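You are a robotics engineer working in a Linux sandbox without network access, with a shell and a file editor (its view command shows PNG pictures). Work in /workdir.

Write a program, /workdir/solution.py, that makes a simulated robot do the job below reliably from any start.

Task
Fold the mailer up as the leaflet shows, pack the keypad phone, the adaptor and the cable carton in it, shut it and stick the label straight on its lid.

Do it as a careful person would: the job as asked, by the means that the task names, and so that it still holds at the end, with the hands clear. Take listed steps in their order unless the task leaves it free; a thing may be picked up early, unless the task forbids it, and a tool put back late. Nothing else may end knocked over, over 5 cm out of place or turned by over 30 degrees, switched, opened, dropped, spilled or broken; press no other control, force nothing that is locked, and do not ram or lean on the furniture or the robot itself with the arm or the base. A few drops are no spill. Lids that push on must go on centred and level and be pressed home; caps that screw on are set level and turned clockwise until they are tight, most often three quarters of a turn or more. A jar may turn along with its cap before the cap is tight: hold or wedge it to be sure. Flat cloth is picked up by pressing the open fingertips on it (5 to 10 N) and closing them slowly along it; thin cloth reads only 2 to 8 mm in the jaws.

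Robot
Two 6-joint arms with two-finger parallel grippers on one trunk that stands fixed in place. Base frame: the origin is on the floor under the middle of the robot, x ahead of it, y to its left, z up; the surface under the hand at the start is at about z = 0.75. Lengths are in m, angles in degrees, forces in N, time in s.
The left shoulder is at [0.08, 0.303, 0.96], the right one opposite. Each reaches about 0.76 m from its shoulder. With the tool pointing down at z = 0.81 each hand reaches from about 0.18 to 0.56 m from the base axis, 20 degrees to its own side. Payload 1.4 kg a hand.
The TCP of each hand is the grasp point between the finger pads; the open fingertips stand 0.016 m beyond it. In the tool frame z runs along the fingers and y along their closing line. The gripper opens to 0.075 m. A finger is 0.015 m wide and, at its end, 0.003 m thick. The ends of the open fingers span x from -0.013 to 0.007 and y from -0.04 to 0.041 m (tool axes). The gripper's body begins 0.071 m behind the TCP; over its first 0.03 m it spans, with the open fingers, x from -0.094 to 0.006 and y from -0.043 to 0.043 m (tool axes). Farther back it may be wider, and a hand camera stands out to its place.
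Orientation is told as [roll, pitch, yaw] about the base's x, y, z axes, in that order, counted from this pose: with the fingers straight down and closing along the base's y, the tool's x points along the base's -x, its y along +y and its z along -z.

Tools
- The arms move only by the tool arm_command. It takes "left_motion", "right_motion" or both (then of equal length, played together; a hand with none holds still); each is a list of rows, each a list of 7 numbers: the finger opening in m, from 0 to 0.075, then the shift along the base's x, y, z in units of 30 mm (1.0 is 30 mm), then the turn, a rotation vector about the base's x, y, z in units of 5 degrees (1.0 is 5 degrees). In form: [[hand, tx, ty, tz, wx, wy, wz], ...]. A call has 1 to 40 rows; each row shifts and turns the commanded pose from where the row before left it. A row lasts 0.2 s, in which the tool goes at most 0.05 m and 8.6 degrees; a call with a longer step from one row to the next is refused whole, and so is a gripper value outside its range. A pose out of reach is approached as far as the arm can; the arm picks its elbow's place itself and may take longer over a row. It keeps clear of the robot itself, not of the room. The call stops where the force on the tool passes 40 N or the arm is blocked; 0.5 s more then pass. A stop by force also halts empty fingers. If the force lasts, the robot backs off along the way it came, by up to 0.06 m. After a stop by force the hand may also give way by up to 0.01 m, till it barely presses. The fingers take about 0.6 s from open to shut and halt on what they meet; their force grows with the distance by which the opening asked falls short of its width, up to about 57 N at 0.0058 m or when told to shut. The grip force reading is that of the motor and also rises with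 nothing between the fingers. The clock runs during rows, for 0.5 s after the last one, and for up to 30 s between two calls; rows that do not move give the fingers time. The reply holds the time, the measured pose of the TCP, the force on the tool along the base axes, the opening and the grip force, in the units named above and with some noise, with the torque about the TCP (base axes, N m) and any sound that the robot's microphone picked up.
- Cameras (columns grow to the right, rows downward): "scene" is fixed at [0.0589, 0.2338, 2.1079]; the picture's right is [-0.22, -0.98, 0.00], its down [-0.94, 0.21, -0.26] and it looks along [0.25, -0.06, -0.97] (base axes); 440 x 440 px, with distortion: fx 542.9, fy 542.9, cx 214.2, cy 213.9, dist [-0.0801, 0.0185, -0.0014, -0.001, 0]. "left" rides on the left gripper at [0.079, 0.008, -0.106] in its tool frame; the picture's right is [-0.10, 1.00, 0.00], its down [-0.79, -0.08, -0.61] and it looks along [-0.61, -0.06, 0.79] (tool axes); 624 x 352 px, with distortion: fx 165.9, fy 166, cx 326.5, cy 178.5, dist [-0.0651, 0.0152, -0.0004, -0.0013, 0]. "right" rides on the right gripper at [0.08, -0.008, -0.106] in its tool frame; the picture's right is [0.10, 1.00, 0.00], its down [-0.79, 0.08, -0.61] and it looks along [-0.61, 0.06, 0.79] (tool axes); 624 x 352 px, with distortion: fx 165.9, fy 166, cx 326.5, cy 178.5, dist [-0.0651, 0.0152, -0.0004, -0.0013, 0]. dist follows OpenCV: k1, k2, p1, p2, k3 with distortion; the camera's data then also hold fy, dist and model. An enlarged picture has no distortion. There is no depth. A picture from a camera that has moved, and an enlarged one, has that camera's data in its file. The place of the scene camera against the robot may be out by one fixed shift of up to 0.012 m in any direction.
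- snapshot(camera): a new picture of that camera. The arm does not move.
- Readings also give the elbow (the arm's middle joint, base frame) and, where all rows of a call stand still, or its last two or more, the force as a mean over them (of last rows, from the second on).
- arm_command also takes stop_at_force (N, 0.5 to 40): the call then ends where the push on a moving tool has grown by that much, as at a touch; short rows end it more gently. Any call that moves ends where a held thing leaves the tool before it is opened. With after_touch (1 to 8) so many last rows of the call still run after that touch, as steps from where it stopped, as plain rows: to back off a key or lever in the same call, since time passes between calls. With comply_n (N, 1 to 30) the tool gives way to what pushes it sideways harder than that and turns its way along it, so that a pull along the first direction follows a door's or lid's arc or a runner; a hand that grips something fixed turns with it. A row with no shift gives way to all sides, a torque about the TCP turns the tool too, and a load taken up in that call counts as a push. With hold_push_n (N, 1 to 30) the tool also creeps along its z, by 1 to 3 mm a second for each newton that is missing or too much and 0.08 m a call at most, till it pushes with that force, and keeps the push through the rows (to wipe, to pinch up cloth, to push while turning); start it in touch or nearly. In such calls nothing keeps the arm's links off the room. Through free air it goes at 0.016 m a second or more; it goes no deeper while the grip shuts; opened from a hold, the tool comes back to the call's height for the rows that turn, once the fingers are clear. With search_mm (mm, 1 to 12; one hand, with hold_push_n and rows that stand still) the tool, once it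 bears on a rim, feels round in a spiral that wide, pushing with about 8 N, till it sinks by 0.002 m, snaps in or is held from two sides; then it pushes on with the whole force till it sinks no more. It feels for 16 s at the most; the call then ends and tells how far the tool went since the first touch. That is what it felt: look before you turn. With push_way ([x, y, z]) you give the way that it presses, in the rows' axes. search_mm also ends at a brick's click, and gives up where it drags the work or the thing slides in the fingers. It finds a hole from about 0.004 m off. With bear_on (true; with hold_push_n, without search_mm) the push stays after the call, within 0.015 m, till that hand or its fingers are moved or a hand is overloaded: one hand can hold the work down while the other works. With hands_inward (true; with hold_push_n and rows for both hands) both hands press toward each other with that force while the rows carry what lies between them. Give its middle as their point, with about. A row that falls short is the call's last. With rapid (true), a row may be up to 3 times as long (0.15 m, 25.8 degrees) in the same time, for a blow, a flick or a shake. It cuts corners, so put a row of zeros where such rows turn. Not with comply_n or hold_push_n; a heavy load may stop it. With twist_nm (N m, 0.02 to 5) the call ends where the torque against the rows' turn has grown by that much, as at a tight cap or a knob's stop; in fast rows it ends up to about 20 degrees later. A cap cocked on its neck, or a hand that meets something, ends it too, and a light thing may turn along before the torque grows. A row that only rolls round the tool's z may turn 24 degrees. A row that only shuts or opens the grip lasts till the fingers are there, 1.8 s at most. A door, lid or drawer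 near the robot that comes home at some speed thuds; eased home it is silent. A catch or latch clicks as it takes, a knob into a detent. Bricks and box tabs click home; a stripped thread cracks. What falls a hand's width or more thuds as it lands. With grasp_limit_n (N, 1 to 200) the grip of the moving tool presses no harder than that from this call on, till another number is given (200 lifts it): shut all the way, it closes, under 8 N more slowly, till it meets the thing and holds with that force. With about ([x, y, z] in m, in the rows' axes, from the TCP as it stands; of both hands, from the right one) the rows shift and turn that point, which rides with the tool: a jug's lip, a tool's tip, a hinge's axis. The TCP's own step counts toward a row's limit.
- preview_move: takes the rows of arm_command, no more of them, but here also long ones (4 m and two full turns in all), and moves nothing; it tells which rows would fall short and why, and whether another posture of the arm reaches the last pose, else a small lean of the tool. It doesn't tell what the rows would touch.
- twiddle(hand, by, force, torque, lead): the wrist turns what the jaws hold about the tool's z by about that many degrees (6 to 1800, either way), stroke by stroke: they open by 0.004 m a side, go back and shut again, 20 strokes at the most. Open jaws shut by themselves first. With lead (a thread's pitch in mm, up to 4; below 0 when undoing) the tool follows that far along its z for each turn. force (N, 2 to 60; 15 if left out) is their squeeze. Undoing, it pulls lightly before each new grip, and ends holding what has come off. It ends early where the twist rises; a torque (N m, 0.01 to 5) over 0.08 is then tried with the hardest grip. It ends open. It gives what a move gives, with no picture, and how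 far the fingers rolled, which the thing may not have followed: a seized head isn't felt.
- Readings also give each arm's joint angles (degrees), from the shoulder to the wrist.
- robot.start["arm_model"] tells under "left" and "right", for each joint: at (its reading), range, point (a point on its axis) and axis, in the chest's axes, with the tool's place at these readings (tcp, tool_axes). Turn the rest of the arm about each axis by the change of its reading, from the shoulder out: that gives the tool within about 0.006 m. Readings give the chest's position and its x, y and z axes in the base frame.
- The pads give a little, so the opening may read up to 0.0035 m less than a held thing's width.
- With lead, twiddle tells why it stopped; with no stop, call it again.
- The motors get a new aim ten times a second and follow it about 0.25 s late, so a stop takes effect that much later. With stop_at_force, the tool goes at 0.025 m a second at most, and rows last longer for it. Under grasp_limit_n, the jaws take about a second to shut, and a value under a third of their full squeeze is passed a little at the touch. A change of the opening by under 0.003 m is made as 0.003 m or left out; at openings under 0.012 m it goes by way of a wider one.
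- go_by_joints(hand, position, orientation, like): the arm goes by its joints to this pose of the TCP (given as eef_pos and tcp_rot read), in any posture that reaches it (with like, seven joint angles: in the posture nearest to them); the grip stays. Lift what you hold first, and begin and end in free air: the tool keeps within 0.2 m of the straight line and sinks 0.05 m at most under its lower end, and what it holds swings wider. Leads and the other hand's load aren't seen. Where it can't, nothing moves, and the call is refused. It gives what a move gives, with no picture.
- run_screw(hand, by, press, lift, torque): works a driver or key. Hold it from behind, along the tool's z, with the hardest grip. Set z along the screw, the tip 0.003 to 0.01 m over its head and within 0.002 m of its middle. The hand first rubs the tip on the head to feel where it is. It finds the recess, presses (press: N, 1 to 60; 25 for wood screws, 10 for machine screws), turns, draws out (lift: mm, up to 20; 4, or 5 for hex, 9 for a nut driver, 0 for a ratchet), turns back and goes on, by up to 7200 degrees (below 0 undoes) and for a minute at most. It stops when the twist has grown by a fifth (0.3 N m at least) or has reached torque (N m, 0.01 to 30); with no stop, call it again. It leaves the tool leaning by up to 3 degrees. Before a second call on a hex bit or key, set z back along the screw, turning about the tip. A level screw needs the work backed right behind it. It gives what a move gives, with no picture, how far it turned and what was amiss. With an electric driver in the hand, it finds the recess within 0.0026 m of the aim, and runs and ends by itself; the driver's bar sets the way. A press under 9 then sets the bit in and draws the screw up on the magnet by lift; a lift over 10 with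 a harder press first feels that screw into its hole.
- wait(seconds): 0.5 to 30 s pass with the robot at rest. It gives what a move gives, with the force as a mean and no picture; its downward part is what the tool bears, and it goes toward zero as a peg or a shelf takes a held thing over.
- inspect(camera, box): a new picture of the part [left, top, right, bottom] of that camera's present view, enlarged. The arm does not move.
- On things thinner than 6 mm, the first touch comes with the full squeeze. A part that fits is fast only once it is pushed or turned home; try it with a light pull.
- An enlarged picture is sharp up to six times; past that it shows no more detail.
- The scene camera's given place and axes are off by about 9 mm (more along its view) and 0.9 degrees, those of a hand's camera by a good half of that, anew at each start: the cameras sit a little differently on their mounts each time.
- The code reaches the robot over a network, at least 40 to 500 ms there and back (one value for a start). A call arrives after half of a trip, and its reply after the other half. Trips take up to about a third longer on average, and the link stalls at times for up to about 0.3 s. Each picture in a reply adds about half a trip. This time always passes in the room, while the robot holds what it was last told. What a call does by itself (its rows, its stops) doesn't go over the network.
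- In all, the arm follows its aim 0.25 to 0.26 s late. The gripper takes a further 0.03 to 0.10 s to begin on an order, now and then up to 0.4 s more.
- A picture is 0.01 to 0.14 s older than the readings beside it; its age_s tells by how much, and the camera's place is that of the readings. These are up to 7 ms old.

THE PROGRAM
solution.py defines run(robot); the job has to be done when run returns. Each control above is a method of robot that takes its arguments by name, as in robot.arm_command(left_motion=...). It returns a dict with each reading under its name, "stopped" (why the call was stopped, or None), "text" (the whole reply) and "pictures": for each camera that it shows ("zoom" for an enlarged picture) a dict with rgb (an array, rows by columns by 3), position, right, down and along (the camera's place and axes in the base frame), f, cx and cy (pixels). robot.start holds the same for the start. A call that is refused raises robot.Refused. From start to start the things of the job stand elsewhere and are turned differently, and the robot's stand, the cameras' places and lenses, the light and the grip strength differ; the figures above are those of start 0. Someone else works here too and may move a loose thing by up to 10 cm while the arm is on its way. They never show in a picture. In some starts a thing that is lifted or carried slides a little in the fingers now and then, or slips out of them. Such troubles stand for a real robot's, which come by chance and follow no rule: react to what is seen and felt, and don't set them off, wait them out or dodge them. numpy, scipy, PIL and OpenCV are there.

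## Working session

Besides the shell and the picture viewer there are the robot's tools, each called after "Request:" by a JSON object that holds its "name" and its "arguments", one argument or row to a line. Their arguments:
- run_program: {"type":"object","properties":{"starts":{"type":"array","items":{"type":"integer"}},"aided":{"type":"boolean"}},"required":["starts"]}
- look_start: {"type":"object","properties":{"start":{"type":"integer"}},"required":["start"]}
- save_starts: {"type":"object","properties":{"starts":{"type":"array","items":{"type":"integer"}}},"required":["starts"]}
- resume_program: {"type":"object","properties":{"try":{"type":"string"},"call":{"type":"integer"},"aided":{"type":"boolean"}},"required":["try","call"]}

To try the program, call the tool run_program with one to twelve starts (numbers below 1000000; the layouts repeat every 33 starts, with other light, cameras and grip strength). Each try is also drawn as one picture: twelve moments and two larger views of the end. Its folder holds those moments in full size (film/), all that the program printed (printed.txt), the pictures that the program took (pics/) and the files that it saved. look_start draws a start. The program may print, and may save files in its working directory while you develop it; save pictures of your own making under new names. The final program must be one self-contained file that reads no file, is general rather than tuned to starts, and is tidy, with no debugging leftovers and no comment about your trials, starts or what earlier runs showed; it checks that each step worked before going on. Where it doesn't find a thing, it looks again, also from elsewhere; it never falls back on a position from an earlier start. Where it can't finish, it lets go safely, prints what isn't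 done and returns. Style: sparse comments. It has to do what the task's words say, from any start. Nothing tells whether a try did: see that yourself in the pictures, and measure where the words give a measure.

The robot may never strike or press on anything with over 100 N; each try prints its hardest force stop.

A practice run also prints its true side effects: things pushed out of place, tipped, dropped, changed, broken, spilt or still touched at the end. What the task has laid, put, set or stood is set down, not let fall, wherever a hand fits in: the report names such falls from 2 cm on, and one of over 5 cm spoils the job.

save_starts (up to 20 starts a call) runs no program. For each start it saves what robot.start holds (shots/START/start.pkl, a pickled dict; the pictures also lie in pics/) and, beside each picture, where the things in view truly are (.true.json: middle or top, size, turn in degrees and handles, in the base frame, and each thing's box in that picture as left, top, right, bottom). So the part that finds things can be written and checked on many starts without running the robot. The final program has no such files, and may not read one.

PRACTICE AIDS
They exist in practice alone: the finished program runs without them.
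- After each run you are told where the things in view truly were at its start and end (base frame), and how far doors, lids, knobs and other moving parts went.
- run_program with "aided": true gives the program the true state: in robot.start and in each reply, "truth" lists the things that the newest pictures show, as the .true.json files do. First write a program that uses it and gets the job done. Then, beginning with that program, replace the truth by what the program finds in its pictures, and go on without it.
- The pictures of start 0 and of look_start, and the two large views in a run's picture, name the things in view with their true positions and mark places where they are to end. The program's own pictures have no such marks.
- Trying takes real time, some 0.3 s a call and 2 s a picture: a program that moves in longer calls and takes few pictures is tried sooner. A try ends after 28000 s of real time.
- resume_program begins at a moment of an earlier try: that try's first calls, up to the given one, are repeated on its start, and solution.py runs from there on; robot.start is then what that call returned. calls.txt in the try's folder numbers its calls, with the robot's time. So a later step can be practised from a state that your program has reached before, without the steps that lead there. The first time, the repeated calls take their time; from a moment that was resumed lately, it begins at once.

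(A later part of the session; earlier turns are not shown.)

```bash
cd /workdir; cat src/d_job.py src/z_run.py
```

```text
PARK = {"left": (0.23, 0.55, 0.98), "right": (0.25, -0.48, 0.98)}


def lean(hand, pitch=0.0, roll=0.0, yaw=0.0, swing=0.0):
    """A tool turned by yaw towards the other hand, its top leant out to its own side and to the robot,
    and the whole then swung round from that side towards the robot."""
    return rz(SIDE[hand] * swing) @ ry(-pitch) @ rx(-SIDE[hand] * roll) @ rz(-SIDE[hand] * yaw)


def parked(hand):
    return Pose(vec(*PARK[hand]), rz(SIDE[hand] * 30) @ DOWN, OPEN)


class Job:
    def __init__(self, robot):
        self.rig = Rig(robot)
        self.arm = self.rig.arm
        self.eyes = Eyes(self.rig)
        self.mailer = Mailer(Frame(0.4, 0, 0))
        self.things = things_to_pack()
        self.label = self.room = self.plan = self.relief = None
        self.ear_shift = dict.fromkeys(HANDS, 0.0)

    @property
    def frame(self):
        return self.mailer.frame

    def pose(self, *arguments, **named):
        return self.mailer.frame.pose(*arguments, **named)

    def park(self, *hands):
        away = {h: parked(h) for h in hands if np.linalg.norm(self.arm[h].aim.p - PARK[h]) > 0.002}
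        if away and self.rig.move(0.04, 7.5, **away):
            for arm in (self.arm[h] for h in away):
                if np.linalg.norm(arm.lag) > 0.011 and not arm.bias.any():
                    arm.rejoin()

    def views(self, regions, hands):
        """Pictures of these round regions of the bench, and then of the bench as these hands see it."""
        for centre, radius in regions:
            yield self.eyes.overview(centre, radius), centre, radius
        for hand, (x, y, yaw) in itertools.product(hands, ((0.36, 0.38, 0), (0.3, 0.3, -35))):
            self.rig.move(0.04, 7.5, **{hand: Pose(vec(x, SIDE[hand] * y, 1.02), rz(SIDE[hand] * yaw) @ DOWN, OPEN)})
            view = self.eyes.look(hand)
            self.park(hand)
            yield view, vec(0.48, SIDE[hand] * 0.25, BENCH), 0.3

    def find_blank(self):
        for view, _, _ in self.views([(vec(x, 0, BENCH), radius) for x, radius in ((0.45, 0.45), (0.5, 0.36), (0.45, 0.55))], HANDS):
            score, mailer = search_blank(view)
            x, _, share = fit_outline(lambda x: ([view], mailer.varied(x)), vec(0.02, 0.02, 0.1), (6, 4, 3))
            if score > 0.6 and share > 0.3:
                self.mailer = mailer.varied(x)
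                return
        raise Trouble("the flat mailer is not to be seen")

    def measure(self, names, span, variants=({},)):
        """The share of the mailer that is seen, and the best fitting variant with its place and these folds measured."""
        view = self.eyes.overview(self.frame.out((0.02, 0, 0.03)), 0.24 + span)
        relief, free = Relief(view), tuple(dict.fromkeys(("lid" if self.mailer.folds["right outer"] else "back", *names)))
        rough = [match_shape(view, Mailer(self.frame, self.mailer.folds | folds), names, span) for folds in variants]
        mailer, share = max((relief.match(mailer, free) for mailer in rough), key=lambda found: found[1])
        return share, mailer, relief

    def track(self, *names, variants=({},)):
        """Follows the mailer, looking farther afield if need be; says whether it was seen."""
        found = self.measure(names, 0.03, variants)
        if found[0] < 0.24:
            found = max(found, self.measure(names, 0.12, variants), key=lambda found: found[0])
        share, mailer, self.relief = found
        if share > 0.15:
            self.mailer = mailer
        return share > 0.15

    def find(self, *names):
        """Follows the mailer with the hands out of the way."""
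        self.park(*HANDS)
        if not (self.track(*names) or self.track("back", "lid", *names)):
            raise Trouble("the mailer is not to be seen")

    def see_folds(self, *names):
        """Reads these folds off the last picture of the mailer."""
        for name in names:
            self.mailer.folds[name] = self.relief.fold(self.mailer, name, range(-15, 111, 5))

    def calibrate(self, frame, places):
        shots, tips = [self.eyes.take("scene", self.eyes.scene_box(self.frame.out((0.07, 0, 0)), 0.29))], []
        for hand in HANDS:
            close = []
            for u, v, z, *turn in places:
                self.rig.move(0.04, 7.5, **{hand: frame.pose((u, SIDE[hand] * v, z), lean(hand, *turn), OPEN)})
                shots.append(self.eyes.take(hand))
                if turn[0] > 20:
                    close.append(self.eyes.take(hand, (256, 110, 396, 210)))
            px = self.eyes.finger_tips(close) if close else None
            if px is not None:
                tips.append((close[0], px))
            self.rig.nudge(hand, (0, 0, 0.06), 0.04)
            self.park(hand)
        self.mailer, misfit = self.eyes.calibrate(shots, tips, self.mailer)
        return misfit

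    def touch(self, p, turn, force=(0, 0, 0)):
        """The pose of the shut fingers whose lowest corner is at the height of p."""
        R = turn @ DOWN
        return self.pose(vec(*p) + (0, 0, 0.0055 * abs(R[2, 0]) + 0.003 * abs(R[2, 1])), turn, 0, push=force)

    def drag_spots(self, hand, frames):
        """The places on the blank that this hand can follow through the frames, each with its track and pose."""
        for spot in DRAG_SPOTS:
            track = np.array([f.out(spot) for f in frames])
            if (SIDE[hand] * track[:, 1]).min() < -0.07 or track[:, 0].min() < max(0.29, self.room.edge + 0.02):
                continue
            for pitch in (5, 16, 27):
                first = self.touch(spot, rz(-self.frame.yaw) @ lean(hand, pitch, 22, 45))
                poses = [first.shifted(p - track[0]) for p in track]
                if (self.arm[hand].reaches(*(p.shifted(0.03 * first.R[:, 2] + 0.03 * UP) for p in poses))
                        and min(self.room.clearance(hand_cloud(0) @ p.R.T + p.p) for p in poses) > 0.008):
                    yield track, poses, pitch
                    break

    def drag(self, frames):
        """Presses two fingertips, far apart, on the flat blank and slides it through the frames."""
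        frames = [self.frame] + frames
        pairs = [(np.linalg.norm(a[0][0] - b[0][0]) - 0.002 * (a[2] + b[2]), a[1], b[1])
                 for a, b in itertools.product(*(list(self.drag_spots(h, frames)) for h in HANDS))
                 if (a[0] - b[0])[:, 1].min() > 0.11]
        if not pairs:
            return False
        ways, move = dict(zip(HANDS, max(pairs, key=lambda pair: pair[0])[1:])), self.rig.move
        move(0.04, 7.5, **{h: way[0].shifted(0.08 * UP) for h, way in ways.items()})
        moved = move(0.012, **{h: [way[0].shifted(0.01 * UP), way[0], way[0].pushing(-6 * UP)] for h, way in ways.items()})
        for k in range(1, len(frames)):
            for _ in range(3):
                light = [h for h in HANDS if moved and self.arm[h].force[2] < 3]
                for hand in light:
                    ways[hand] = [pose.shifted(-0.003 * UP) for pose in ways[hand]]
                    moved &= self.rig.nudge(hand, -0.003 * UP)
            pulls = {h: 3.2 * (way[k].p - way[k - 1].p) / max(0.004, np.linalg.norm(way[k].p - way[k - 1].p)) for h, way in ways.items()}
            moved = moved and move(0.012, **{h: [pose.pushing(pulls[h] - 6 * UP) for pose in way[k - 1:k + 1]] for h, way in ways.items()})
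        for _ in range(2):
            if moved and max(np.linalg.norm(self.arm[h].lag[:2]) for h in HANDS) > 0.004:
                for hand in HANDS:
                    self.arm[hand].lean_in(2, (1, 1, 0))
                moved = move(0.012, **{h: self.arm[h].aim for h in HANDS})
        for hand in HANDS:
            self.rig.relax(hand)
        ends = {h: arm.aim.eased().shifted(-arm.lag * (1, 1, 0)) for h, arm in self.arm.items()}
        move(0.015, **{h: [end.pushing(-6 * UP), end, end.shifted(0.015 * UP)] for h, end in ends.items()})
        move(0.04, **{h: end.shifted(0.1 * UP) for h, end in ends.items()})
        self.park(*HANDS)
        return True


DRAG_SPOTS = [(u, s * v, Mailer.CARD) for u, v in ((0, 0.2), (0, 0.13), (0, 0.06), (-0.085, 0.115), (-0.09, 0.05), (0.085, 0.115),
                                                   (0.09, 0.04), (0.18, 0.11), (0.17, 0.04), (0.245, 0.04)) for s in (1, -1)]
ROUGH = ((-0.02, 0.06, 0.12, 10, 10, 30), (0.0, 0.12, 0.12, 0, 25, 90))
FINE = ((0.0, 0.22, 0.09, 0, 10, 90), (0.08, 0.15, 0.09, 25, 30, 70), (-0.02, 0.12, 0.09, 0, 40, 90),
        (-0.11, 0.02, 0.07, 5, 10, 80), (-0.04, -0.03, 0.09, 30, 20, 40), (-0.07, 0.15, 0.06, -5, -10, 0),
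        (0.0, 0.08, 0.08, 30, 0, -20), (-0.02, 0.02, 0.04, 15, 0, 0))


class Worker(Labeller):
    def learn_cameras(self, places, frame=None):
        """Calibrates on the flat blank; again, if the blank was moved meanwhile."""
        errors = [self.arm[h].errors for h in HANDS] + [self.eyes.scene_error]
        for _ in range(3):
            self.calibrate(frame or self.frame, places)
            fitted = self.frame
            self.find_blank()
            if fitted.near(self.frame, 0.006, 2):
                self.mailer.frame = fitted
                return
            self.arm["left"].errors, self.arm["right"].errors, self.eyes.scene_error = errors
            self.find_blank()
        raise Trouble("the cameras could not be calibrated")

    def survey(self):
        self.park(*HANDS)
        self.find_blank()
        self.learn_cameras(ROUGH, Frame(*np.clip(self.frame.out(MIDDLE / 2)[:2], (0.38, -0.04), (0.43, 0.04)), 0))
        self.find_label()
        for thing in self.things:
            self.locate(thing)
        self.room = Room(self.eyes.look("scene"), self.mailer, self.things, self.label)

    def make_room(self):
        _, self.plan, way, in_way = self.room.plan(self.frame, self.things)
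        needed = self.room.needed(self.plan, way)
        for thing in in_way:
            for _ in range(7):
                self.locate(thing)
                if self.shift(thing, needed):
                    break
            else:
                raise Trouble(f"the {thing.name} could not be moved aside")

    def slide_blank(self):
        goal = self.plan["flat"]
        for attempt in range(14):
            self.find_blank()
            if (abs(wrap(self.frame.place - goal)) < vec(0.007, 0.012, 3) * (1 + attempt / 8)).all():
                return
            way = self.room.way(self.frame, goal, self.things)
            turns = abs(wrap(way[:, 2] - self.frame.yaw))
            for most in (58, 42, 27, 12):
                part = way[:max(2, np.argmax(turns > most))] if turns.max() > most else way
                if self.drag([Frame(*f) for f in part[:1:-3][::-1]] or [Frame(*part[-1])]):
                    break
        raise Trouble("the blank could not be slid into place")

    def place_blank(self):
        self.slide_blank()
        self.learn_cameras(FINE)

    def lift_front(self):
        for attempt in range(8):
            lifted = self.mailer.folds["front"] > 30
            if not lifted:
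                if self.mailer.folds["back"] < 10 and not self.frame.near(Frame(*self.plan["flat"]), 0.03, 9):
                    self.park(*HANDS)
                    self.slide_blank()
                lifted = self.pry_front()
                self.track()
            if lifted or attempt % 2:
                if self.scoop_front():
                    return
                self.find("front")
        raise Trouble("the front wall could not be lifted")

    def fold_ends(self):
        for _ in range(5):
            if self.mailer.folds["back"] < 14:
                self.lift_front()
                self.crack_back()
            if self.mailer.folds["back"] < 38:
                self.tilt_back()
                self.track("back")
            if self.mailer.folds["back"] >= 38:
                self.raise_back()
            self.find("back", "front")
            if self.mailer.folds["back"] > 65:
                return
        raise Trouble("the back wall could not be folded up")

    def fold_ears(self, hand):
        """Folds the two ears of one side in; says whether the front wall stayed up meanwhile."""
        ears = {wall: f"{hand} {wall} ear" for wall in ("back", "front")}
        for _ in range(2):
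            self.see_folds(*(name for name in ears.values() if self.mailer.folds[name]))
            limp = [wall for wall, name in ears.items() if self.mailer.folds[name] < 72]
            for wall in limp:
                self.fold_ear(hand, wall, loose=hand == "left")
            if limp:
                self.park(hand)
                self.track("back")
                if not (self.pinches("right") or self.front_stands("left")):
                    return False
        self.mailer.folds |= dict.fromkeys(ears.values(), 88)
        return True

    def set_walls(self):
        """Stands both end walls just short of upright, and leaves the left hand holding them so."""
        for attempt in range(8):
            if not self.pinches("right"):
                self.leave(*HANDS)
                self.find("back", "front")
                self.secure("right", "ears", self.take_front)
            if self.mailer.folds["back"] < 72 - 2 * attempt:
                self.stand_back()
            else:
                self.stand_front("right", 87)
                self.clamp_ears("left")
                if self.pinches("left") and abs(self.mailer.folds["back"] - 86) < 2.5 + attempt / 3:
                    self.leave("right")
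                    self.track("back")
                    if self.walls_stand("left", 3.2 + attempt / 3):
                        return
                self.leave("left")
            if self.pinches("right"):
                self.track("back")
        raise Trouble("the end walls do not stand")

    def fold_left_ears(self):
        self.secure("right", "ears", self.take_front)
        self.fold_ears("left")

    def fold_right_ears(self):
        for _ in range(4):
            self.set_walls()
            if self.fold_ears("right"):
                return
        raise Trouble("the front wall does not stay up")

    def fold_left_side(self):
        for attempt in range(5):
            if attempt:
                self.leave(*HANDS)
                self.fold_right_ears()
            self.secure("right", "left", self.take_ears)
            if self.walls_stand("right", 3.5 + attempt / 2) and self.raise_side("left") and self.roll_side("left"):
                return
        raise Trouble("the left side could not be rolled in")

    def fold_right_side(self):
        for _ in range(3):
            self.secure("left", "right", self.take_ears)
            if self.raise_side("right") and self.roll_side("right"):
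                self.mailer.folds |= {"front": 89, "back": 89}
                return
            self.leave("right")
        raise Trouble("the right side could not be rolled in")

    def pack_all(self):
        self.secure("left", "pack", self.take_ears)
        self.leave("left")
        for thing in list(self.things):
            self.pack(thing)
        self.find()

    def fold_flaps(self):
        least = {"tuck": 45, "right wing": 82, "left wing": 82}
        for _ in range(4):
            limp = [name for name in least if self.mailer.folds[name] < least[name]]
            if not limp:
                return
            for name in limp:
                hand = "left" if name == "left wing" else "right"
                if not self.pinches(OTHER[hand]):
                    self.leave(hand)
                self.secure(OTHER[hand], "shut", self.hold_front)
                self.fold_tuck() if name == "tuck" else self.fold_wing(hand)
                self.park(hand)
            self.leave(*HANDS)
            self.find()
            self.see_folds(*least)
        if min(self.mailer.folds[name] - least[name] for name in least) < -10:
            raise Trouble("the flaps of the lid do not stay folded")

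    def shut(self):
        for _ in range(4):
            if self.mailer.folds["lid"] < 20:
                self.fold_flaps()
            if self.mailer.folds["lid"] < 62:
                self.shut_lid()
            self.press_lid()
            self.park("left")
            self.mailer.folds["back"] = 91
            if not self.track(variants=[{"lid": a, "tuck": 90 if a > 60 else 66} for a in range(90, -1, -18)]):
                break
            if self.mailer.folds["lid"] > 84:
                return
            self.see_folds("tuck", "left wing", "right wing")
        raise Trouble("the lid could not be shut")

    def stick_label(self):
        for _ in range(3):
            self.take_label()
            goal = Frame(*self.frame.out((0, -0.003, 0))[:2], self.frame.yaw)
            held, seen = self.lay_label(goal)
            if seen:
                break
            self.rig.nudge("right", (-0.02, -0.05, 0.08), 0.03)
            self.park("right")
        else:
            raise Trouble("the label did not get to the lid")
        self.press_label(held, seen)
        self.track()
        seen = self.see_label(seen)
        if not seen or not seen.near(self.frame, 0.02, 6):
            raise Trouble("the label is not straight on the lid")

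    def stand_clear(self):
        """Lets go of whatever the hands hold, without dropping it, and takes them away."""
        for hand, arm in self.arm.items():
            self.rig.relax(hand)
            if arm.actual.p[2] < BENCH + 0.2:
                arm.aim = arm.actual.opened(arm.aim.w)
                self.release(hand, min(OPEN, arm.reading.w + 0.025))
            self.park(hand)

    def steps(self):
        return (self.survey, self.make_room, self.place_blank, self.fold_ends, self.fold_left_ears, self.fold_right_ears,
                self.fold_left_side, self.fold_right_side, self.pack_all, self.fold_flaps, self.shut, self.stick_label)


def run(robot):
    job = Worker(robot)
    steps = job.steps()
    for k, step in enumerate(steps):
        try:
            step()
        except (Trouble, robot.Refused) as trouble:
            job.stand_clear()
            print(f"Stopped: {trouble}. Not done:", ", ".join(s.__name__.replace("_", " ") for s in steps[k:]))
            return
    print("The mailer is folded, packed, shut and labelled.")
```

```bash
cd /workdir; cat src/e_fold.py
```

```text
FRONT_CREASE, BACK_CREASE = vec(-0.054, 0, 0.0015), vec(0.054, 0, 0.0015)


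class Folder(Job):
    def finger(self, p, turn, w=0.0, side=(1, 0, 0), push=(0, 0, 0)):
        """The pose that puts the end of the pad on that side at p."""
        y = np.sign((turn @ DOWN)[:, 1] @ vec(*side)) * w / 2
        return self.pose(p, turn, w, (0, y, TIP), push)

    def hold(self, hand, u, v, turn, force=20, over=0.07):
        on, arm = self.touch((u, v, Mailer.CARD), turn), self.arm[hand]
        self.rig.move(0.04, 7.5, **{hand: on.shifted(over * UP)})
        self.rig.move(0.015, **{hand: [on.shifted(0.006 * UP), on, on.pushing(-0.6 * force * UP)]})
        on = on.shifted(-arm.lag * UP)
        return any(self.rig.move(0.015, **{hand: on.pushing(-share * force * UP)}) for share in (1, 0.75, 0.5))

    def let_go(self, hand, way=0.09 * UP):
        free = self.arm[hand].aim.eased()
        self.rig.relax(hand)
        self.rig.move(0.025, **{hand: [free, free.shifted(0.1 * way), free.shifted(way)]})

    def release(self, hand, w=0.026):
        free = self.arm[hand].aim.eased()
        self.rig.move(0.01, **{hand: free})
        self.rig.move(0.01, rest=1, **{hand: free.opened(w)})
        self.let_go(hand, -0.09 * free.R[:, 2] + 0.02 * UP)

    def leave(self, *hands):
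        """Takes these hands off the mailer and out of the way."""
        for hand in hands:
            if not self.arm[hand].aim.w and self.arm[hand].aim.p[2] < BENCH + 0.075:
                self.release(hand)
        self.park(*hands)

    def squeeze(self, hand):
        return self.rig.reply[hand + "_grasp_force"]

    def pinches(self, hand):
        return not self.arm[hand].aim.w and 0.001 < self.arm[hand].reading.w < 0.012

    def pry_front(self, u=-0.043):
        """With one finger on the floor and one at the edge, cracks the front crease; says whether the edge came along."""
        def span(angle=0, w=OPEN, far=0, near=0, z=0):
            gap = min(OPEN, w + 0.003)
            pose = self.finger((u, 0.06, Mailer.CARD + z), lean("left", 2.5 - angle, 0, 90), gap, push=(far / 8, 0, -far))
            return pose.pushing(-near * UP, (0, -gap / 2, TIP)).opened(w)

        move, held = self.rig.move, False
        move(0.04, 7.5, left=span(z=0.04))
        self.rig.follow("left", [span(z=0.008)], 0.015, 0)
        move(0.004, left=[span(), span(far=2, near=1), span(far=6, near=2), span(far=15, near=4)])
        for w in OPEN - 0.0032 * np.arange(1, 5):
            move(1, rest=1, left=span(0, w, 17, 4))
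            if self.squeeze("left") > 10.5:
                break
        for angles in ((8, 16, 22), (28, 34)):
            move(1, 8.4, left=[span(angle, w, 19, -4) for angle in angles])
            if self.squeeze("left") < 1.5:
                break
            held = True
        self.rig.relax("left")
        move(0.01, left=[span(angles[-1], w), span(angles[-1], w, z=0.006), span(25, z=0.02), span(10, z=0.07)])
        return held

    def on_front(self, hand, angle, w=0.0, reach=0.036, floor=0, v=0.055, roll=18):
        """Fingers astride the front wall, which stands at this angle on a floor raised about the back crease.

        A wide opening is taken up by the far finger, which keeps the hand off the robot's deck.
        """
        flat = self.pose(FRONT_CREASE + (-reach, SIDE[hand] * v, max(0.0, w / 2 - 0.015)), lean(hand, 90, roll, 90), w)
        return self.frame.swung(self.frame.swung(flat, FRONT_CREASE, ry(angle)), BACK_CREASE, ry(floor))

    def under_front(self, u, z):
        return self.finger((u, -0.055, z), lean("right", 34, 18, 90, 8), 0.07, (-1, 0, 0))

    def scoop_front(self):
        """With the back wall held down, slips a finger under the front wall; says whether it could pinch it."""
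        move, follow = self.rig.move, self.rig.follow
        move(0.04, 7.5, right=self.under_front(-0.128, 0.05))
        self.hold("left", 0.088, 0.07, lean("left", -3, 42, 90))
        follow("right", [self.under_front(-0.128, 0.012)], most=0)
        z = 0.0065
        for u in (-0.126, -0.116, -0.105):
            move(0.005, right=self.under_front(u, z))
            if self.arm["right"].force[2] > 7:
                z += 0.002
                move(right=self.under_front(u, z))
        follow("right", [self.on_front("right", 48, 0.06, 0.047), self.on_front("right", 54, 0.028)], 0.006, 2)
        move(0.008, rest=3, right=self.on_front("right", 54))
        self.rig.relax("right")
        if self.pinches("right"):
            self.mailer.folds["front"] = 50
            return True
        self.release("right")
        self.let_go("left")
        return False

    def crack_back(self):
        """Lifts the floor by the front wall to crack the back crease, then folds the front wall up."""
        move = self.rig.move
        self.rig.follow("right", [self.on_front("right", 54 - 0.68 * f, floor=f) for f in (12, 25, 40, 55, 70)], within=0.004)
        self.rig.relax("right")
        move(0.012, right=[self.on_front("right", 54 - 0.68 * f, floor=f) for f in (55, 40, 25)])
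        self.let_go("left", vec(0, 0.06, 0.09))
        move(0.01, right=[self.on_front("right", 47, floor=12)] + [self.on_front("right", a) for a in (54, 70, 88, 108)])
        move(0.01, right=[self.on_front("right", a) for a in (85, 68, 54)])
        self.mailer.folds["back"] = 23

    def on_lid(self, angle, w=0.03, v=0.072, behind=0.0015, reach=0.122):
        """Fingers astride the left wing, or shut, with the end of the lower one behind the lid."""
        along, back = vec(cos(angle), 0, sin(angle)), vec(sin(angle), 0, -cos(angle))
        roll = np.interp(angle, (25, 50, 100, 150), (60, 72, 72, 45))
        axis = lean("left", 0, roll, 0, np.interp(angle, (40, 80), (10 + 150 * max(0, self.frame.o[1]), 6)))[:, 2]
        y = unit(cross(axis, ry(max(0, angle - 90)) @ along if w else ry(min(0, angle - 75)) @ back))
        turn = np.column_stack([cross(y, axis), y, axis])
        p = BACK_CREASE + (0, v, 0) + reach * along + behind * back
        return self.finger(p, turn, w, back) if w else self.pose(p, turn, 0, (0.006, 0, TIP))

    def tilt_back(self):
        """With the floor held down, folds the back wall up by the lid till it stays at half height."""
        move, follow, pinched = self.rig.move, self.rig.follow, self.pinches("right")
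        hold_floor = functools.partial(self.hold, "right", -0.03, -0.06, lean("right", 24, 33, 90), 14, 0.11)
        if not pinched:
            hold_floor()
        self.track("back")
        low = np.clip(self.mailer.folds["back"] - 3, 8, 24)
        behind = min(0.024, 0.122 * sin(low) - 0.007)
        outside = self.on_lid(low, 0.05, 0.148, min(0.012, behind))
        move(0.04, 7.5, left=outside.shifted(0.07 * UP))
        move(0.012, left=[outside, self.on_lid(low, 0.05, 0.115, behind), self.on_lid(low + 7, 0.045, 0.09, 0.025)])
        if pinched:
            move(0.008, right=[self.on_front("right", 54, 0.03), self.on_front("right", 57, 0.07, 0.045)])
            away = self.on_front("right", 57, 0.07, 0.074)
            move(0.03, right=[away, away.shifted(0.06 * UP)])
            hold_floor()
        move(0.012, left=self.on_lid(32, 0.045, 0.075, 0.015))
        follow("left", [self.on_lid(a, 0.045) for a in (46, 62, 78, 95, 112)], 0.015, within=0.008)
        self.rig.relax("left")
        move(0.02, left=[self.on_lid(a, 0.045) for a in (95, 78, 62, 48)] + [self.on_lid(46, 0.045, 0.15, 0.008)])
        self.let_go("right", 0.11 * UP)
        self.mailer.folds["back"] = 49

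    def raise_back(self):
        """With the side held down, folds the back wall far over, so that it springs back to upright."""
        move, follow, start = self.rig.move, self.rig.follow, self.mailer.folds["back"] - 5
        move(0.04, 7.5, left=self.on_lid(start, 0, 0.155, 0.008))
        self.hold("right", 0, -0.175, lean("right", 5, 20, 0), 19, 0.11)
        move(0.015, left=[self.on_lid(start, 0, 0.1, 0.022), self.on_lid(start + 16, 0, 0.072, 0.012)])
        sweep = ((78, 0.072, 0.122, 0), (96, 0.06, 0.122, 0), (114, 0.045, 0.122, 1), (130, 0.03, 0.115, 2), (142, 0.03, 0.098, 4),
                 (150, 0.03, 0.088, 7), (153, 0.03, 0.084, 13))
        follow("left", [self.on_lid(a, 0, v, reach=r).pushing(-f * UP) for a, v, r, f in sweep], 0.015, 4, 0.03)
        self.rig.relax("left")
        move(0.02, left=[self.on_lid(a, 0, v, reach=r) for a, v, r in ((148, 0.03, 0.085), (135, 0.04, 0.09), (120, 0.05, 0.1), (100, 0.06, 0.11), (80, 0.07, 0.12))])
        self.let_go("left", self.frame.R @ vec(0, 0.09, 0.02))
        self.let_go("right", 0.12 * UP)
        self.mailer.folds["back"] = 80

    def grip(self, hand, angle, w=0.0, reach=0.034):
        return self.on_front(hand, angle, w, reach, v=0.04, roll=32)

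    def take_front(self, hand):
        """Pinches the front wall, from higher up where the robot's deck is in the way, and stands it up."""
        angle, move = self.mailer.folds["front"], self.rig.move
        edge = FRONT_CREASE + ry(angle) @ (-0.062, 0, 0)
        for steeper in range(0, 21, 5):
            way = [self.frame.swung(self.grip(hand, angle, w, reach), edge, ry(steeper)) for w, reach in ((OPEN, 0.072), (0.06, 0.046))]
            way += [self.grip(hand, angle + steeper + 4, 0.03), self.grip(hand, angle + steeper + 6)]
            if self.arm[hand].reaches(*way):
                break
        move(0.04, 7.5, **{hand: way[0].shifted(0.05 * UP)})
        self.rig.follow(hand, way[:1], 0.02, 0)
        move(0.01, **{hand: way[1:3]})
        move(0.008, rest=3, **{hand: way[3]})
        if self.pinches(hand):
            self.stand_front(hand, 84)

    def stand_front(self, hand, angle, force=12):
        self.rig.move(0.01, **{hand: self.grip(hand, angle).pushing(-force * UP)})
        self.mailer.folds["front"] = angle

    def on_panel(self, name, folds, flat, turn, push=0.0):
        """The shut fingers at a point given on the flat blank, carried along with this panel by these folds."""
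        R, t = Mailer(self.frame, self.mailer.folds | folds).placements()[name]
        return self.pose(self.frame.into(R @ vec(*flat) + t), turn, 0).pushing(push * R[:, 2])

    def fold_ear(self, hand, wall, loose=False):
        name, s = f"{hand} {wall} ear", 1 if wall == "back" else -1

        def at(fold, out=None, behind=0.004, push=0.0):
            out = out or np.interp(fold, (10, 50, 100, 140), (0.041, 0.035, 0.035, 0.04))
            turn = lean(hand, np.interp(fold, (45, 110), (46, 33)), 22, 90) if wall == "back" else lean(hand, 12, 25, -55)
            give = np.interp(fold, (95, 170), (0, 20 * loose))
            return self.on_panel(name, {name: fold, wall: self.mailer.folds[wall] - give}, (s * 0.088, SIDE[hand] * (0.0922 + out), -behind), turn, push)

        first = at(-5, 0.07, 0.018)
        self.rig.move(0.04, 7.5, **{hand: first.shifted(self.frame.R @ vec(-0.02, SIDE[hand] * 0.03, 0.09))})
        self.rig.move(0.015, **{hand: [first, at(-5, 0.043, 0.017)]})
        self.rig.follow(hand, [at(a, push=1.2) for a in (25, 50, 75, 100, 125, 148, 172 if wall == "back" else 166)], most=1.8, within=0.008)
        self.rig.relax(hand)
        self.rig.move(0.015, **{hand: [at(a) for a in (145, 120, 95, 70)] + [at(65, 0.07, 0.01)]})
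        self.rig.move(0.04, **{hand: self.arm[hand].aim.shifted(self.frame.R @ vec(-0.01, SIDE[hand] * 0.02, 0.08))})
        self.mailer.folds[name] = 86

    def stand_back(self):
        move, rest = self.rig.move, self.mailer.folds["back"] - 6
        outside = self.on_lid(rest, 0, 0.16, 0.01)
        move(0.04, 7.5, left=outside.shifted(0.04 * UP))
        move(0.02, left=[outside, self.on_lid(rest, 0, 0.09, 0.02)] + [self.on_lid(a, 0, 0.072) for a in (rest + 12, 85, 96)])
        move(0.02, left=[self.on_lid(78, 0, 0.072, 0.01), self.on_lid(76, 0, 0.165, 0.01)])
        self.mailer.folds["back"] = 82

    def on_side(self, hand, outer, over=0, w=0.0, roll=0, reach=0.04, behind=0.004):
        """The leading fingertip on the inner wall, which is rolled so far over the outer wall."""
        folds = {f"{hand} outer": outer, f"{hand} top": over / 2, f"{hand} inner": over / 2}
        R, t = Mailer(self.frame, folds).placements()[f"{hand} inner"]
        p = self.frame.into(R @ vec(0, SIDE[hand] * (0.1656 + reach), -behind) + t)
        return self.finger(p, lean(hand, 32, roll), w, (0, -SIDE[hand], 0))

    def raise_side(self, hand):
        """Tips the mailer to get under the side, and sweeps it upright; says whether it went up freely."""
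        move, holder, s = self.rig.move, OTHER[hand], SIDE[hand]
        level = self.arm[holder].aim.eased()
        tipped = self.frame.swung(level, (0, -s * 0.11, 0), rx(s * 10))
        outside = self.on_side(hand, 14, roll=45, reach=0.085)
        move(0.04, 7.5, **{hand: outside.shifted(0.07 * UP)})
        move(0.01, **{holder: [level, tipped]})
        move(0.015, **{hand: [outside, self.on_side(hand, 16, roll=48, reach=0.048), self.on_side(hand, 26, roll=55, reach=0.044)]})
        move(0.01, **{holder: [level, level.pushing(-12 * UP)]})
        sweep = [self.on_side(hand, a, roll=r) for a, r in ((42, 55), (58, 50), (74, 40), (90, 25))]
        if self.rig.follow(hand, sweep, within=0.005):
            return True
        self.rig.relax(hand)
        move(0.02, **{hand: [*sweep[1::-1], self.on_side(hand, 30, roll=50, reach=0.09), outside.shifted(0.09 * UP)]})
        return False

    def on_wall(self, hand, w=0.0, z=0.015, v=0.0923, push=(0, 0, 0)):
        return self.pose((0.004, SIDE[hand] * v, z), lean(hand, 32), w, push=vec(*push) * (1, SIDE[hand], 1))

    def roll_side(self, hand):
        """Rolls the inner wall over the ears and pushes its tabs home; says whether it had the side in hand."""
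        move = self.rig.move
        path = [self.on_side(hand, 92, a, w, roll) for a, w, roll in
                ((22, 0, 15), (45, 0.02, 8), (68, 0.045, 4), (90, 0.058, 0), (112, 0.058, 0), (135, 0.058, 0))]
        self.rig.follow(hand, path, most=8, within=0.005)
        move(0.008, **{hand: [self.on_wall(hand, 0.058, 0.03, 0.088, (0, 2, -1)), self.on_wall(hand, 0.056, 0.018, push=(0, 2, -1))]})
        self.rig.relax(hand)
        self.rig.clicks = 0
        for attempt in range(4):
            if attempt:
                move(0.01, rest=1, **{hand: [self.on_wall(hand, z=0.016), self.on_wall(hand, 0.04, 0.018)]})
            move(1, rest=3, **{hand: self.on_wall(hand, z=0.018, push=-3 * UP)})
            if self.arm[hand].reading.w < 0.005:
                return False
            move(1, rest=4, options={"grasp_limit_n": 8}, **{hand: self.on_wall(hand, z=0.018, push=-6 * UP)})
            move(0.005, rest=4, **{hand: self.on_wall(hand, z=0.014, push=-17 * UP)})
            move(0.005, rest=2, options={"grasp_limit_n": 200}, **{hand: self.on_wall(hand, z=0.012, push=-12 * UP)})
            move(rest=1, **{hand: self.arm[hand].aim})
            if self.rig.clicks:
                break
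        else:
            raise Trouble(f"the tabs of the {hand} wall did not click home")
        self.mailer.folds |= {f"{hand} outer": 90, f"{hand} top": 81, f"{hand} inner": 99, f"{hand} front ear": 90, f"{hand} back ear": 90}
        return True

    def carry(self, hand, frame):
        """Moves the mailer, held by this hand, to another place; says whether it is still in hand."""
        here, old = self.arm[hand].aim.eased(), self.frame
        if not old.near(frame, 0.008, 3):
            there = Pose(frame.out(old.into(here.p)), frame.R @ old.R.T @ here.R, here.w)
            self.rig.move(0.015, **{hand: [here, here.shifted(0.008 * UP), there.shifted(0.008 * UP)]})
            self.rig.follow(hand, [there.shifted(0.006 * UP)], most=1)
            self.rig.relax(hand)
            self.rig.move(0.015, **{hand: [there, there.pushing(-12 * UP)]})
            self.mailer.frame = frame
        self.track(*(() if self.mailer.folds["left outer"] else ("back",)))
        return self.pinches(hand) and self.frame.near(frame, 0.025, 8)

    def secure(self, hand, stage, take):
        """Has this hand alone hold the mailer, by that grip, at the place that is planned for this stage."""
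        for _ in range(5):
            if not self.pinches(hand):
                take(hand)
            if self.pinches(hand):
                self.leave(OTHER[hand])
                if self.carry(hand, Frame(*self.plan[stage])):
                    return
            self.leave(hand)
            self.track(*(() if self.mailer.folds["left outer"] else ("back", "front")))
        raise Trouble("the mailer could not be taken in hand")

    def on_ears(self, hand, u=0.0065, z=0.012, w=0.0, push=(0, 0, 0)):
        return self.pose((u + self.ear_shift[hand], SIDE[hand] * 0.0922, z), lean(hand, 32), w, push=push)

    def straddle_ears(self, hand, u, z):
        self.rig.move(0.04, 7.5, **{hand: self.on_ears(hand, -0.02, 0.1, 0.036)})
        self.rig.follow(hand, [self.on_ears(hand, 0.0, 0.072, 0.036)], 0.02, 0)
        self.rig.follow(hand, [self.on_ears(hand, u, z, 0.036)], 0.012, 0, 0.0025)

    def clamp_ears(self, hand):
        """Takes both ears of one side in one light pinch, slides it down till the walls stand, and grips."""
        def slid(mm, push):
            return self.on_ears(hand, 0.012 - 0.001 * mm, 0.022 - 0.0013 * mm, push=push)

        move, slide = self.rig.move, 0.0
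        self.straddle_ears(hand, 0.012, 0.022)
        move(1, rest=6, options={"grasp_limit_n": 6}, **{hand: slid(0, (0, 0, 0))})
        for _ in range(7):
            seen = self.mailer.folds["back"] = self.measure(("back",), 0.02)[1].folds["back"]
            if seen > 84.6 or slide > 13:
                break
            slide += np.clip(0.6 * (86 - seen), 1, 3.5)
            move(0.0015, **{hand: slid(slide, (-1, 0, -2))})
        for limit in (200, 45, 200):
            move(0.003, rest=3, options={"grasp_limit_n": limit}, **{hand: self.arm[hand].aim})
            if self.squeeze(hand) > 35 and limit == 200:
                break
        move(0.003, **{hand: slid(slide, -min(12, 0.35 * self.squeeze(hand)) * UP)})

    def front_stands(self, hand):
        """Whether the last picture shows the front wall still held up by the ears in this hand."""
        stands = self.relief.fold(self.mailer, "front", (49, 86)) > 60
        if not stands:
            self.mailer.folds["front"] = 49
            self.ear_shift[hand] = max(-0.005, self.ear_shift[hand] - 0.003)
        return stands

    def walls_stand(self, hand, within):
        if not self.front_stands(hand):
            return False
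        if self.mailer.folds["back"] < 80:
            self.ear_shift[hand] = min(0.005, self.ear_shift[hand] + 0.003)
        return abs(self.mailer.folds["back"] - 86) < within

    def take_ears(self, hand):
        self.straddle_ears(hand, 0.0065, 0.012)
        self.rig.move(0.01, rest=3, **{hand: self.on_ears(hand)})
        self.rig.move(0.01, **{hand: self.on_ears(hand, push=-12 * UP)})
```

```bash
cd /workdir; cat src/g_pack.py src/f_shut.py
```

```text
SHOULDER = vec(0.06, 0.3)
# where each thing goes in the tray: u, v, the height of what it lies on, and the heading of the hand
BERTHS = {"keypad phone": (0.006, 0, 0.003, -90), "adaptor": (0.005, -0.031, 0.02, 0), "cable carton": (0.005, 0.031, 0.02, 0)}


def turned(frame, turn, along=0.0):
    return Frame(*frame.out((along, 0, 0))[:2], frame.yaw + turn)


def bearing(frame):
    return np.degrees(np.arctan2(*(frame.o[:2] - SHOULDER)[::-1]))


def halfway(a, b):
    """The frame between two others, with the left wrist turned the way that it can go."""
    return Frame(*(a.o + b.o)[:2] / 2, np.mean([bearing(f) + wrap(f.yaw - bearing(f)) for f in (a, b)]))


class Packer(Shutter):
    def others(self, thing):
        return [other for other in self.things if other is not thing]

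    def locate(self, thing):
        """Looks for the thing where it was, then over the whole bench, then by its size alone."""
        regions = [(thing.frame.o, 0.16)] if thing.frame else []
        regions += [(vec(0.48, 0.28, BENCH), 0.3), (vec(0.48, -0.1, BENCH), 0.35)]
        for colour, hands in ((thing.colour, ()), ("cold", ("left",))):
            for view, centre, radius in self.views(regions, hands):
                score, frame = thing.search(view, centre, radius, colour, self.others(thing))
                if score > thing.least:
                    thing.frame = frame
                    return
        raise Trouble(f"the {thing.name} is not to be seen")

    def astride(self, frame, tilt, w, z=0.0):
        return frame.pose((0, 0, z + 0.005), ry(-tilt), w)

    def gap(self, pose, q, cloud):
        """How near the left arm, and these points that ride on its hand, come to the mailer and the room."""
        P = cloud @ pose.R.T + pose.p
        return min(self.room.clearance(P), self.mailer.distance(P), self.mailer.distance(self.arm["left"].links(q)) - 0.038)

    def room_for(self, pose, thing):
        """How near the arm comes to anything but this thing."""
        arm, cloud = self.arm["left"], hand_cloud(pose.w)
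        gaps = [self.gap(pose, arm.inverse(pose, arm.q)[0], cloud)]
        for other in self.others(thing):
            u0, u1, v0, v1 = other.box()
            u, v, z = other.frame.into(cloud @ pose.R.T + pose.p).T
            gaps.append(np.max([u0 - u, u - u1, v0 - v, v - v1, z - other.height], 0).min())
        return min(gaps)

    def travel(self, *turns, cloud=hand_cloud(OPEN)):
        """Takes the left hand to the last of these poses, turning through the others, round the open lid."""
        arm, goal = self.arm["left"], turns[-1]
        turns, best = (arm.aim, *turns), (np.inf, None)
        height = max(arm.aim.p[2], goal.p[2]) - BENCH
        near, far = self.frame.out([(-0.02, 0.26, height), (0.12, 0.33, height)])
        for detour, timing in itertools.product(((), (near,), (far,), (near, far), (far, near)), (1, 0.5, 2)):
            corners = np.array([arm.aim.p, *detour, goal.p])
            run = np.r_[0, np.linalg.norm(np.diff(corners, axis=0), axis=1).cumsum()]
            way, q, cost = [], arm.q, 3 * run[-1]
            for s in np.arange(1, 13) / 12:
                k, part = divmod(0.9999 * s ** timing * (len(turns) - 1), 1)
                p = [np.interp(s * run[-1], run, axis) for axis in corners.T] + 0.015 * sin(180 * s) * UP
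                way.append(Pose(p, turns[int(k)].towards(turns[int(k) + 1], part).R, goal.w))
                q, miss = arm.inverse(way[-1], q)
                cost += (max(0.025 - self.gap(way[-1], q, cloud), 0) / 0.01) ** 2 + (miss / 0.01) ** 2
                if cost > best[0]:
                    break
            else:
                best = cost, way
        for _ in range(2):
            if self.rig.move(0.04, 7.5, left=best[1]):
                return True
            best = None, goal
        return False

    def withdraw(self):
        self.rig.move(0.03, options={"grasp_limit_n": 200}, left=self.arm["left"].aim.shifted(0.03 * UP))
        self.travel(parked("left"))

    def grasp_cost(self, thing, frame, tilt):
        """How awkward it is to take or set down the thing with the hand heading along this frame."""
        pose = self.astride(frame, tilt, min(OPEN, thing.width + 0.024))
        high = pose.shifted(0.075 * UP)
        if not self.arm["left"].reaches(high, pose.shifted(0.004 * pose.R[:, 2])):
            return np.inf
        gap = min(self.room_for(pose, thing), self.room_for(high, thing))
        return (max(0.012 - gap, 0) / 0.005) ** 2 + ((tilt - 32) / 14) ** 2 if gap > 0.002 else np.inf

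    def grasps(self, thing, frame, tilts=(-10, 0, 10, 20, 27, 33, 39, 44)):
        found = [(self.grasp_cost(thing, turned(frame, turn), tilt), turn, tilt) for turn in (0, 180) for tilt in tilts]
        return sorted(g for g in found if g[0] < np.inf)

    def packing_grasps(self, thing, frame):
        return self.grasps(thing, frame, (5, 15, 27, 33, 39, 44) if BERTHS[thing.name][3] else (27, 33, 39, 44))

    def approach(self, thing, turn, tilt):
        frame, w = turned(thing.frame, turn), min(OPEN, thing.width + 0.024)
        first = halfway(Frame(*PARK["left"][:2], 30), frame)
        return [self.astride(first, tilt, w, 0.13)] + [self.astride(frame, tilt, w, z) for z in (0.1, 0.065, 0.03, 0)]

    def feasible(self, thing, grasps):
        return [g for g in grasps[:6] if self.rig.previews("left", self.approach(thing, *g[1:]))]

    def holds(self, thing):
        return 0.014 < self.arm["left"].reading.w < thing.width + 0.008

    def pick(self, thing, turn, tilt):
        """Takes the thing, unless the hand's camera shows that it is not where it was."""
        move = self.rig.move
        *swing, high, low, down = self.approach(thing, turn, tilt)
        self.travel(*swing)
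        move(0.02, left=high)
        if thing.doubts < 2 and not thing.in_place(self.eyes.look("left")):
            thing.doubts += 1
            return False
        thing.doubts = 0
        self.rig.follow("left", [low], 0.015, 1)
        arrived = move(0.01, left=down)
        self.rig.relax("left")
        if arrived and self.arm["left"].lag[2] > -0.009:
            move(1, rest=5, options={"grasp_limit_n": 24}, left=down.opened(0))
            if self.holds(thing):
                move(0.02, left=high.opened(0))
            if self.holds(thing):
                return True
        move(0.01, rest=2, left=self.arm["left"].aim.opened(down.w).shifted(0.002 * UP))
        move(0.015, left=high)
        return False

    def bring(self, thing, taken, tilt, frame, goal):
        """Carries the thing from the frame in which it was taken to a pose that heads along this other one."""
        down = self.astride(taken, tilt, 0)
        load = (thing.frame.out(corners_of(*thing.box())) - down.p) @ down.R
        cloud = np.r_[hand_cloud(thing.width), np.linspace(load, np.roll(load, 1, 0), 6).reshape(-1, 3)]
        return self.travel(self.astride(halfway(taken, frame), tilt, 0), goal, cloud=cloud) and self.holds(thing)

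    def set_down(self, thing, low, rise):
        """Lowers the thing to this pose and lets go; says whether it was in hand till then."""
        move = self.rig.move
        self.rig.follow("left", [low.shifted(0.8 * rise)], 0.015, 1)
        move(0.012, left=low.shifted(-0.003 * UP))
        self.rig.relax("left")
        held, free = self.holds(thing), low.opened(max(self.arm["left"].reading.w, thing.width) + 0.009)
        move(1, rest=2, left=free.shifted(-0.001 * UP))
        move(0.015, left=free.shifted(rise))
        return held

    def shift(self, thing, needed):
        """Moves the thing to a free place from which it can be packed; says whether it is there now."""
        grasps, plans = self.feasible(thing, self.grasps(thing, thing.frame)), []
        if not grasps:
            self.draw(thing)
            return False
        for cost, place in self.room.spots(thing, needed, self.others(thing)):
            if plans and cost > min(plans)[0]:
                break
            if self.packing_grasps(thing, place):
                plans += [(cost + (c + self.grasp_cost(thing, place, tilt)) / 3, turn, tilt, *place.place) for c, turn, tilt in grasps[:3]]
                plans = [p for p in plans if p[0] < np.inf]
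        if not plans:
            raise Trouble(f"there is no free place for the {thing.name}")
        _, turn, tilt, *place = min(plans)
        place, rise = Frame(*place), 0.06 * UP
        low = self.astride(place, tilt, 0)
        done = (self.pick(thing, turn, tilt) and self.bring(thing, turned(thing.frame, turn), tilt, place, low.shifted(rise))
                and self.set_down(thing, low, rise))
        if done:
            thing.frame = turned(place, turn)
        self.withdraw()
        return done

    def draw(self, thing):
        """Slides the thing under a fingertip to where it can be taken."""
        start, near = thing.frame, np.minimum(self.room.low, self.room.around(*self.others(thing)))
        near = np.minimum(near, self.room.distances(self.room.top.painted(*self.mailer.polygons().values())))
        shifts = np.moveaxis(np.mgrid[-0.24:0.07:0.03, -0.15:0.25:0.03], 0, 2).reshape(-1, 2)
        lengths = np.linalg.norm(shifts, axis=1)
        cost = 10 * lengths + sum(self.room.crowding(near, start.place + s * np.c_[shifts, 0 * lengths], [thing.box()], 0.012)
                                  for s in np.linspace(0.15, 1, 6))
        for k in cost.argsort():
            ends = [Frame(*(start.o[:2] + s * shifts[k]), start.yaw) for s in (1, 0.88)]
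            if lengths[k] < 0.02 or not all(self.grasps(thing, end, (20, 33, 42)) for end in ends):
                continue
            for pitch, yaw in ((30, 0), (42, 0), (15, 0), (0, 0), (42, 90), (52, 90), (60, 90), (0, 90), (-15, 90), (-15, 0), (-28, 90)):
                first = start.pose((0, 0, thing.height + 0.002), rz(bearing(start) - start.yaw) @ lean("left", pitch, 0, yaw), 0)
                last, pull = first.shifted(ends[0].o - start.o), 2.5 * unit(ends[0].o - start.o)
                way = [first.shifted(0.1 * UP - 0.06 * first.R[:, 2]), first.shifted(0.05 * UP), first.shifted(0.01 * first.R[:, 2]), last]
                if (self.arm["left"].reaches(*way[1:]) and min(self.room_for(first.towards(last, s), thing) for s in (0, 0.3, 0.6, 1)) > 0.004
                        and self.rig.previews("left", way)):
                    self.travel(way[0])
                    self.rig.follow("left", [way[1], first.shifted(0.012 * UP)], 0.02, 1)
                    self.rig.move(0.01, left=[first, first.pushing(-4 * UP), first.pushing(pull - 4 * UP), last.pushing(pull - 4 * UP), last.pushing(-3 * UP)])
                    self.let_go("left", 0.06 * UP)
                    self.withdraw()
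                    thing.frame = ends[0]
                    return
        raise Trouble(f"the {thing.name} is out of reach")

    def in_tray(self, thing):
        return (abs(self.frame.into(thing.frame.o)[:2]) < (0.05, 0.085)).all()

    def berth(self, thing, turn, tilt):
        """The frame of the thing's place in the tray, and the poses beside the tray, over that place and down in it."""
        u, v, z, heading = BERTHS[thing.name]
        frame = turned(Frame(*self.frame.out((u, v, 0))[:2], self.frame.yaw + heading), 0, -cos(turn) * thing.pins / 2)
        low = self.frame.swung(self.astride(frame, tilt, 0, z), (u - 0.025, 0, z), ry(-9 if heading else min(0, tilt - 33)))
        return frame, *(low.shifted(self.frame.R @ (-0.014, aside, 0.088 - z)) for aside in (0.22 - v, 0)), low

    def lay_in(self, thing, turn, tilt):
        frame, beside, _, _ = self.berth(thing, turn, tilt)
        if not self.bring(thing, turned(thing.frame, turn), tilt, frame, beside):
            return False
        self.track()
        _, beside, over, low = self.berth(thing, turn, tilt)
        done = self.rig.move(0.03, left=[beside, over]) and self.holds(thing) and self.set_down(thing, low, over.p - low.p)
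        self.rig.move(0.03, left=beside.opened(self.arm["left"].aim.w))
        return done

    def pack(self, thing):
        for _ in range(7):
            self.find()
            self.locate(thing)
            if self.in_tray(thing):
                break
            grasps = self.feasible(thing, self.packing_grasps(thing, thing.frame))
            if not grasps:
                self.shift(thing, self.room.needed({"pack": self.frame.place}, []))
                continue
            done = self.pick(thing, *grasps[0][1:]) and self.lay_in(thing, *grasps[0][1:])
            self.withdraw()
            if done:
                break
        else:
            raise Trouble(f"the {thing.name} could not be packed")
        self.things.remove(thing)


class Shutter(Folder):
    def hold_front(self, hand):
        def at(z, w):
            return self.on_front(hand, 90, w, z, v=0.045, roll=48)

        self.rig.move(0.04, 7.5, **{hand: at(0.13, 0.026)})
        self.rig.follow(hand, [at(0.076, 0.026)], 0.02, 0)
        self.rig.move(0.012, **{hand: at(0.044, 0.026)})
        self.rig.move(0.012, rest=3, **{hand: at(0.044, 0)})
        self.rig.move(0.012, **{hand: at(0.044, 0).pushing(-17 * UP)})

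    def on_tuck(self, fold, twist=0, w=0.022, v=0.068):
        """Fingers astride the tuck from the right; they bear on it when twisted by some 25 degrees."""
        R, t = Mailer(self.frame, self.mailer.folds | {"tuck": fold}).placements()["tuck"]
        p = self.frame.into(R @ vec(0.2565, -v, Mailer.CARD / 2 + twist / 10000) + t)
        return self.pose(p, lean("right", 0, 66, fold - 90 + twist), w, (0, 0, 0.004))

    def fold_tuck(self):
        move, start = self.rig.move, max(0, self.mailer.folds["tuck"])
        move(0.04, 7.5, right=self.on_tuck(start, 15, 0.05, 0.14).shifted(0.02 * UP))
        self.rig.follow("right", [self.on_tuck(start, 15, 0.05, 0.105)], 0.02, 0)
        move(0.015, right=[self.on_tuck(start, 15, 0.04), self.on_tuck(start, 25)])
        self.rig.follow("right", [self.on_tuck(a, 32) for a in (20, 42, 64, 85, 105, 122) if a > start], most=2, within=0.012)
        self.rig.relax("right")
        move(0.015, right=[self.on_tuck(a, 15) for a in (100, 80)] + [self.on_tuck(64, 0, 0.03)])
        move(0.03, right=self.on_tuck(64, 0, 0.03, 0.15).shifted(0.02 * UP))
        self.mailer.folds["tuck"] = 64

    def on_wing(self, hand, fold, out=0.035, behind=0.004, push=0.0, give=0.0):
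        turn = lean(hand, 0, np.interp(fold, (60, 170), (55, 63)), 15, np.interp(fold, (20, 70, 140, 170), (22, 10, 45, 55)))
        pose = self.on_panel(f"{hand} wing", {f"{hand} wing": fold}, (0.168, SIDE[hand] * (0.0845 + out), -behind), turn)
        return pose.shifted(-give * self.frame.R[:, 0]).pushing(self.frame.R @ vec(-cos(fold), -SIDE[hand] * sin(fold), 0) * push)

    def fold_wing(self, hand):
        move, start = self.rig.move, max(0, self.mailer.folds[f"{hand} wing"] - 15)
        move(0.04, 7.5, **{hand: self.on_wing(hand, start, 0.085, 0.02).shifted(0.03 * UP)})
        move(0.02, **{hand: self.on_wing(hand, start, 0.038, 0.03)})
        sweep = ((15, 3, 0.014), (38, 3, 0.019), (65, 2, 0.015), (95, 1.5, 0.006), (125, 1.5, 0), (152, 1.5, 0), (175, 2, 0), (186, 3, 0))
        self.rig.follow(hand, [self.on_wing(hand, a, push=f, give=g) for a, f, g in sweep if a > start + 10], most=4, within=0.012, gate=0.012)
        self.rig.relax(hand)
        move(0.015, **{hand: [self.on_wing(hand, a) for a in (150, 125, 100, 75)] + [self.on_wing(hand, 70, behind=0.05)]})
        self.mailer.folds[f"{hand} wing"] = 92

    def on_corner(self, slope, tuck, w=0.043, reach=0.037, push=0.0):
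        """The front fingertip on the tuck, the other towards the lid, which slopes up so much from its crease."""
        R, t = self.mailer.placements()["back"]
        hinge = self.frame.into(R @ vec(0.117, 0.01, Mailer.CARD / 2) + t)
        down_lid, flap = ry(slope)[:, 0], ry(slope + 180 - tuck)
        p = hinge - 0.1045 * down_lid + flap @ vec(reach, 0, -0.0015)
        return self.finger(p, lean("left", max(12, 55 - slope), 0, 90), w, (-1, 0, 0), push * down_lid)

    def shut_lid(self):
        move, rest = self.rig.move, self.mailer.folds["tuck"]
        slope = 180 - self.mailer.folds["back"] - self.mailer.folds["lid"]
        first = self.on_corner(slope, rest)
        move(0.04, 7.5, left=first.shifted(0.045 * UP))
        self.rig.follow("left", [first.shifted(0.008 * UP)], 0.02, 0)
        way = ((86, 72, 1), (78, 88, 2), (68, 102, 3), (57, 112, 3), (46, 116, 3), (36, 116, 2), (27, 116, 2), (20, 114, 2))
        self.rig.follow("left", [self.on_corner(a, b, push=f) for a, b, f in way if a < slope], most=3, within=0.004)

    def on_top(self, slope, pitch, w, push):
        """The rear fingertip on the lid."""
        R, t = self.mailer.placements()["back"]
        hinge = self.frame.into(R @ vec(0.117, 0.01, Mailer.CARD / 2) + t)
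        p = hinge + ry(slope) @ vec(-0.068, 0, 0.0015)
        return self.finger(p, lean("left", pitch, 0, 90), w, (1, 0, 0), -push * ry(slope)[:, 2])

    def press_lid(self):
        way = ((19, 22, 0.047, 5), (15, 8, 0.056, 5), (8, 2, 0.056, 6), (0, 2, 0.056, 8))
        if self.arm["left"].aim.w == OPEN:
            self.rig.move(0.04, 7.5, left=self.on_top(30, 22, 0.047, 0).shifted(0.04 * UP))
        self.rig.relax("left")
        for pose in way:
            self.rig.move(0.006, left=self.on_top(*pose))
        self.rig.move(0.01, rest=2, left=self.on_top(-1, 2, 0.056, 16))
        self.let_go("left")
```

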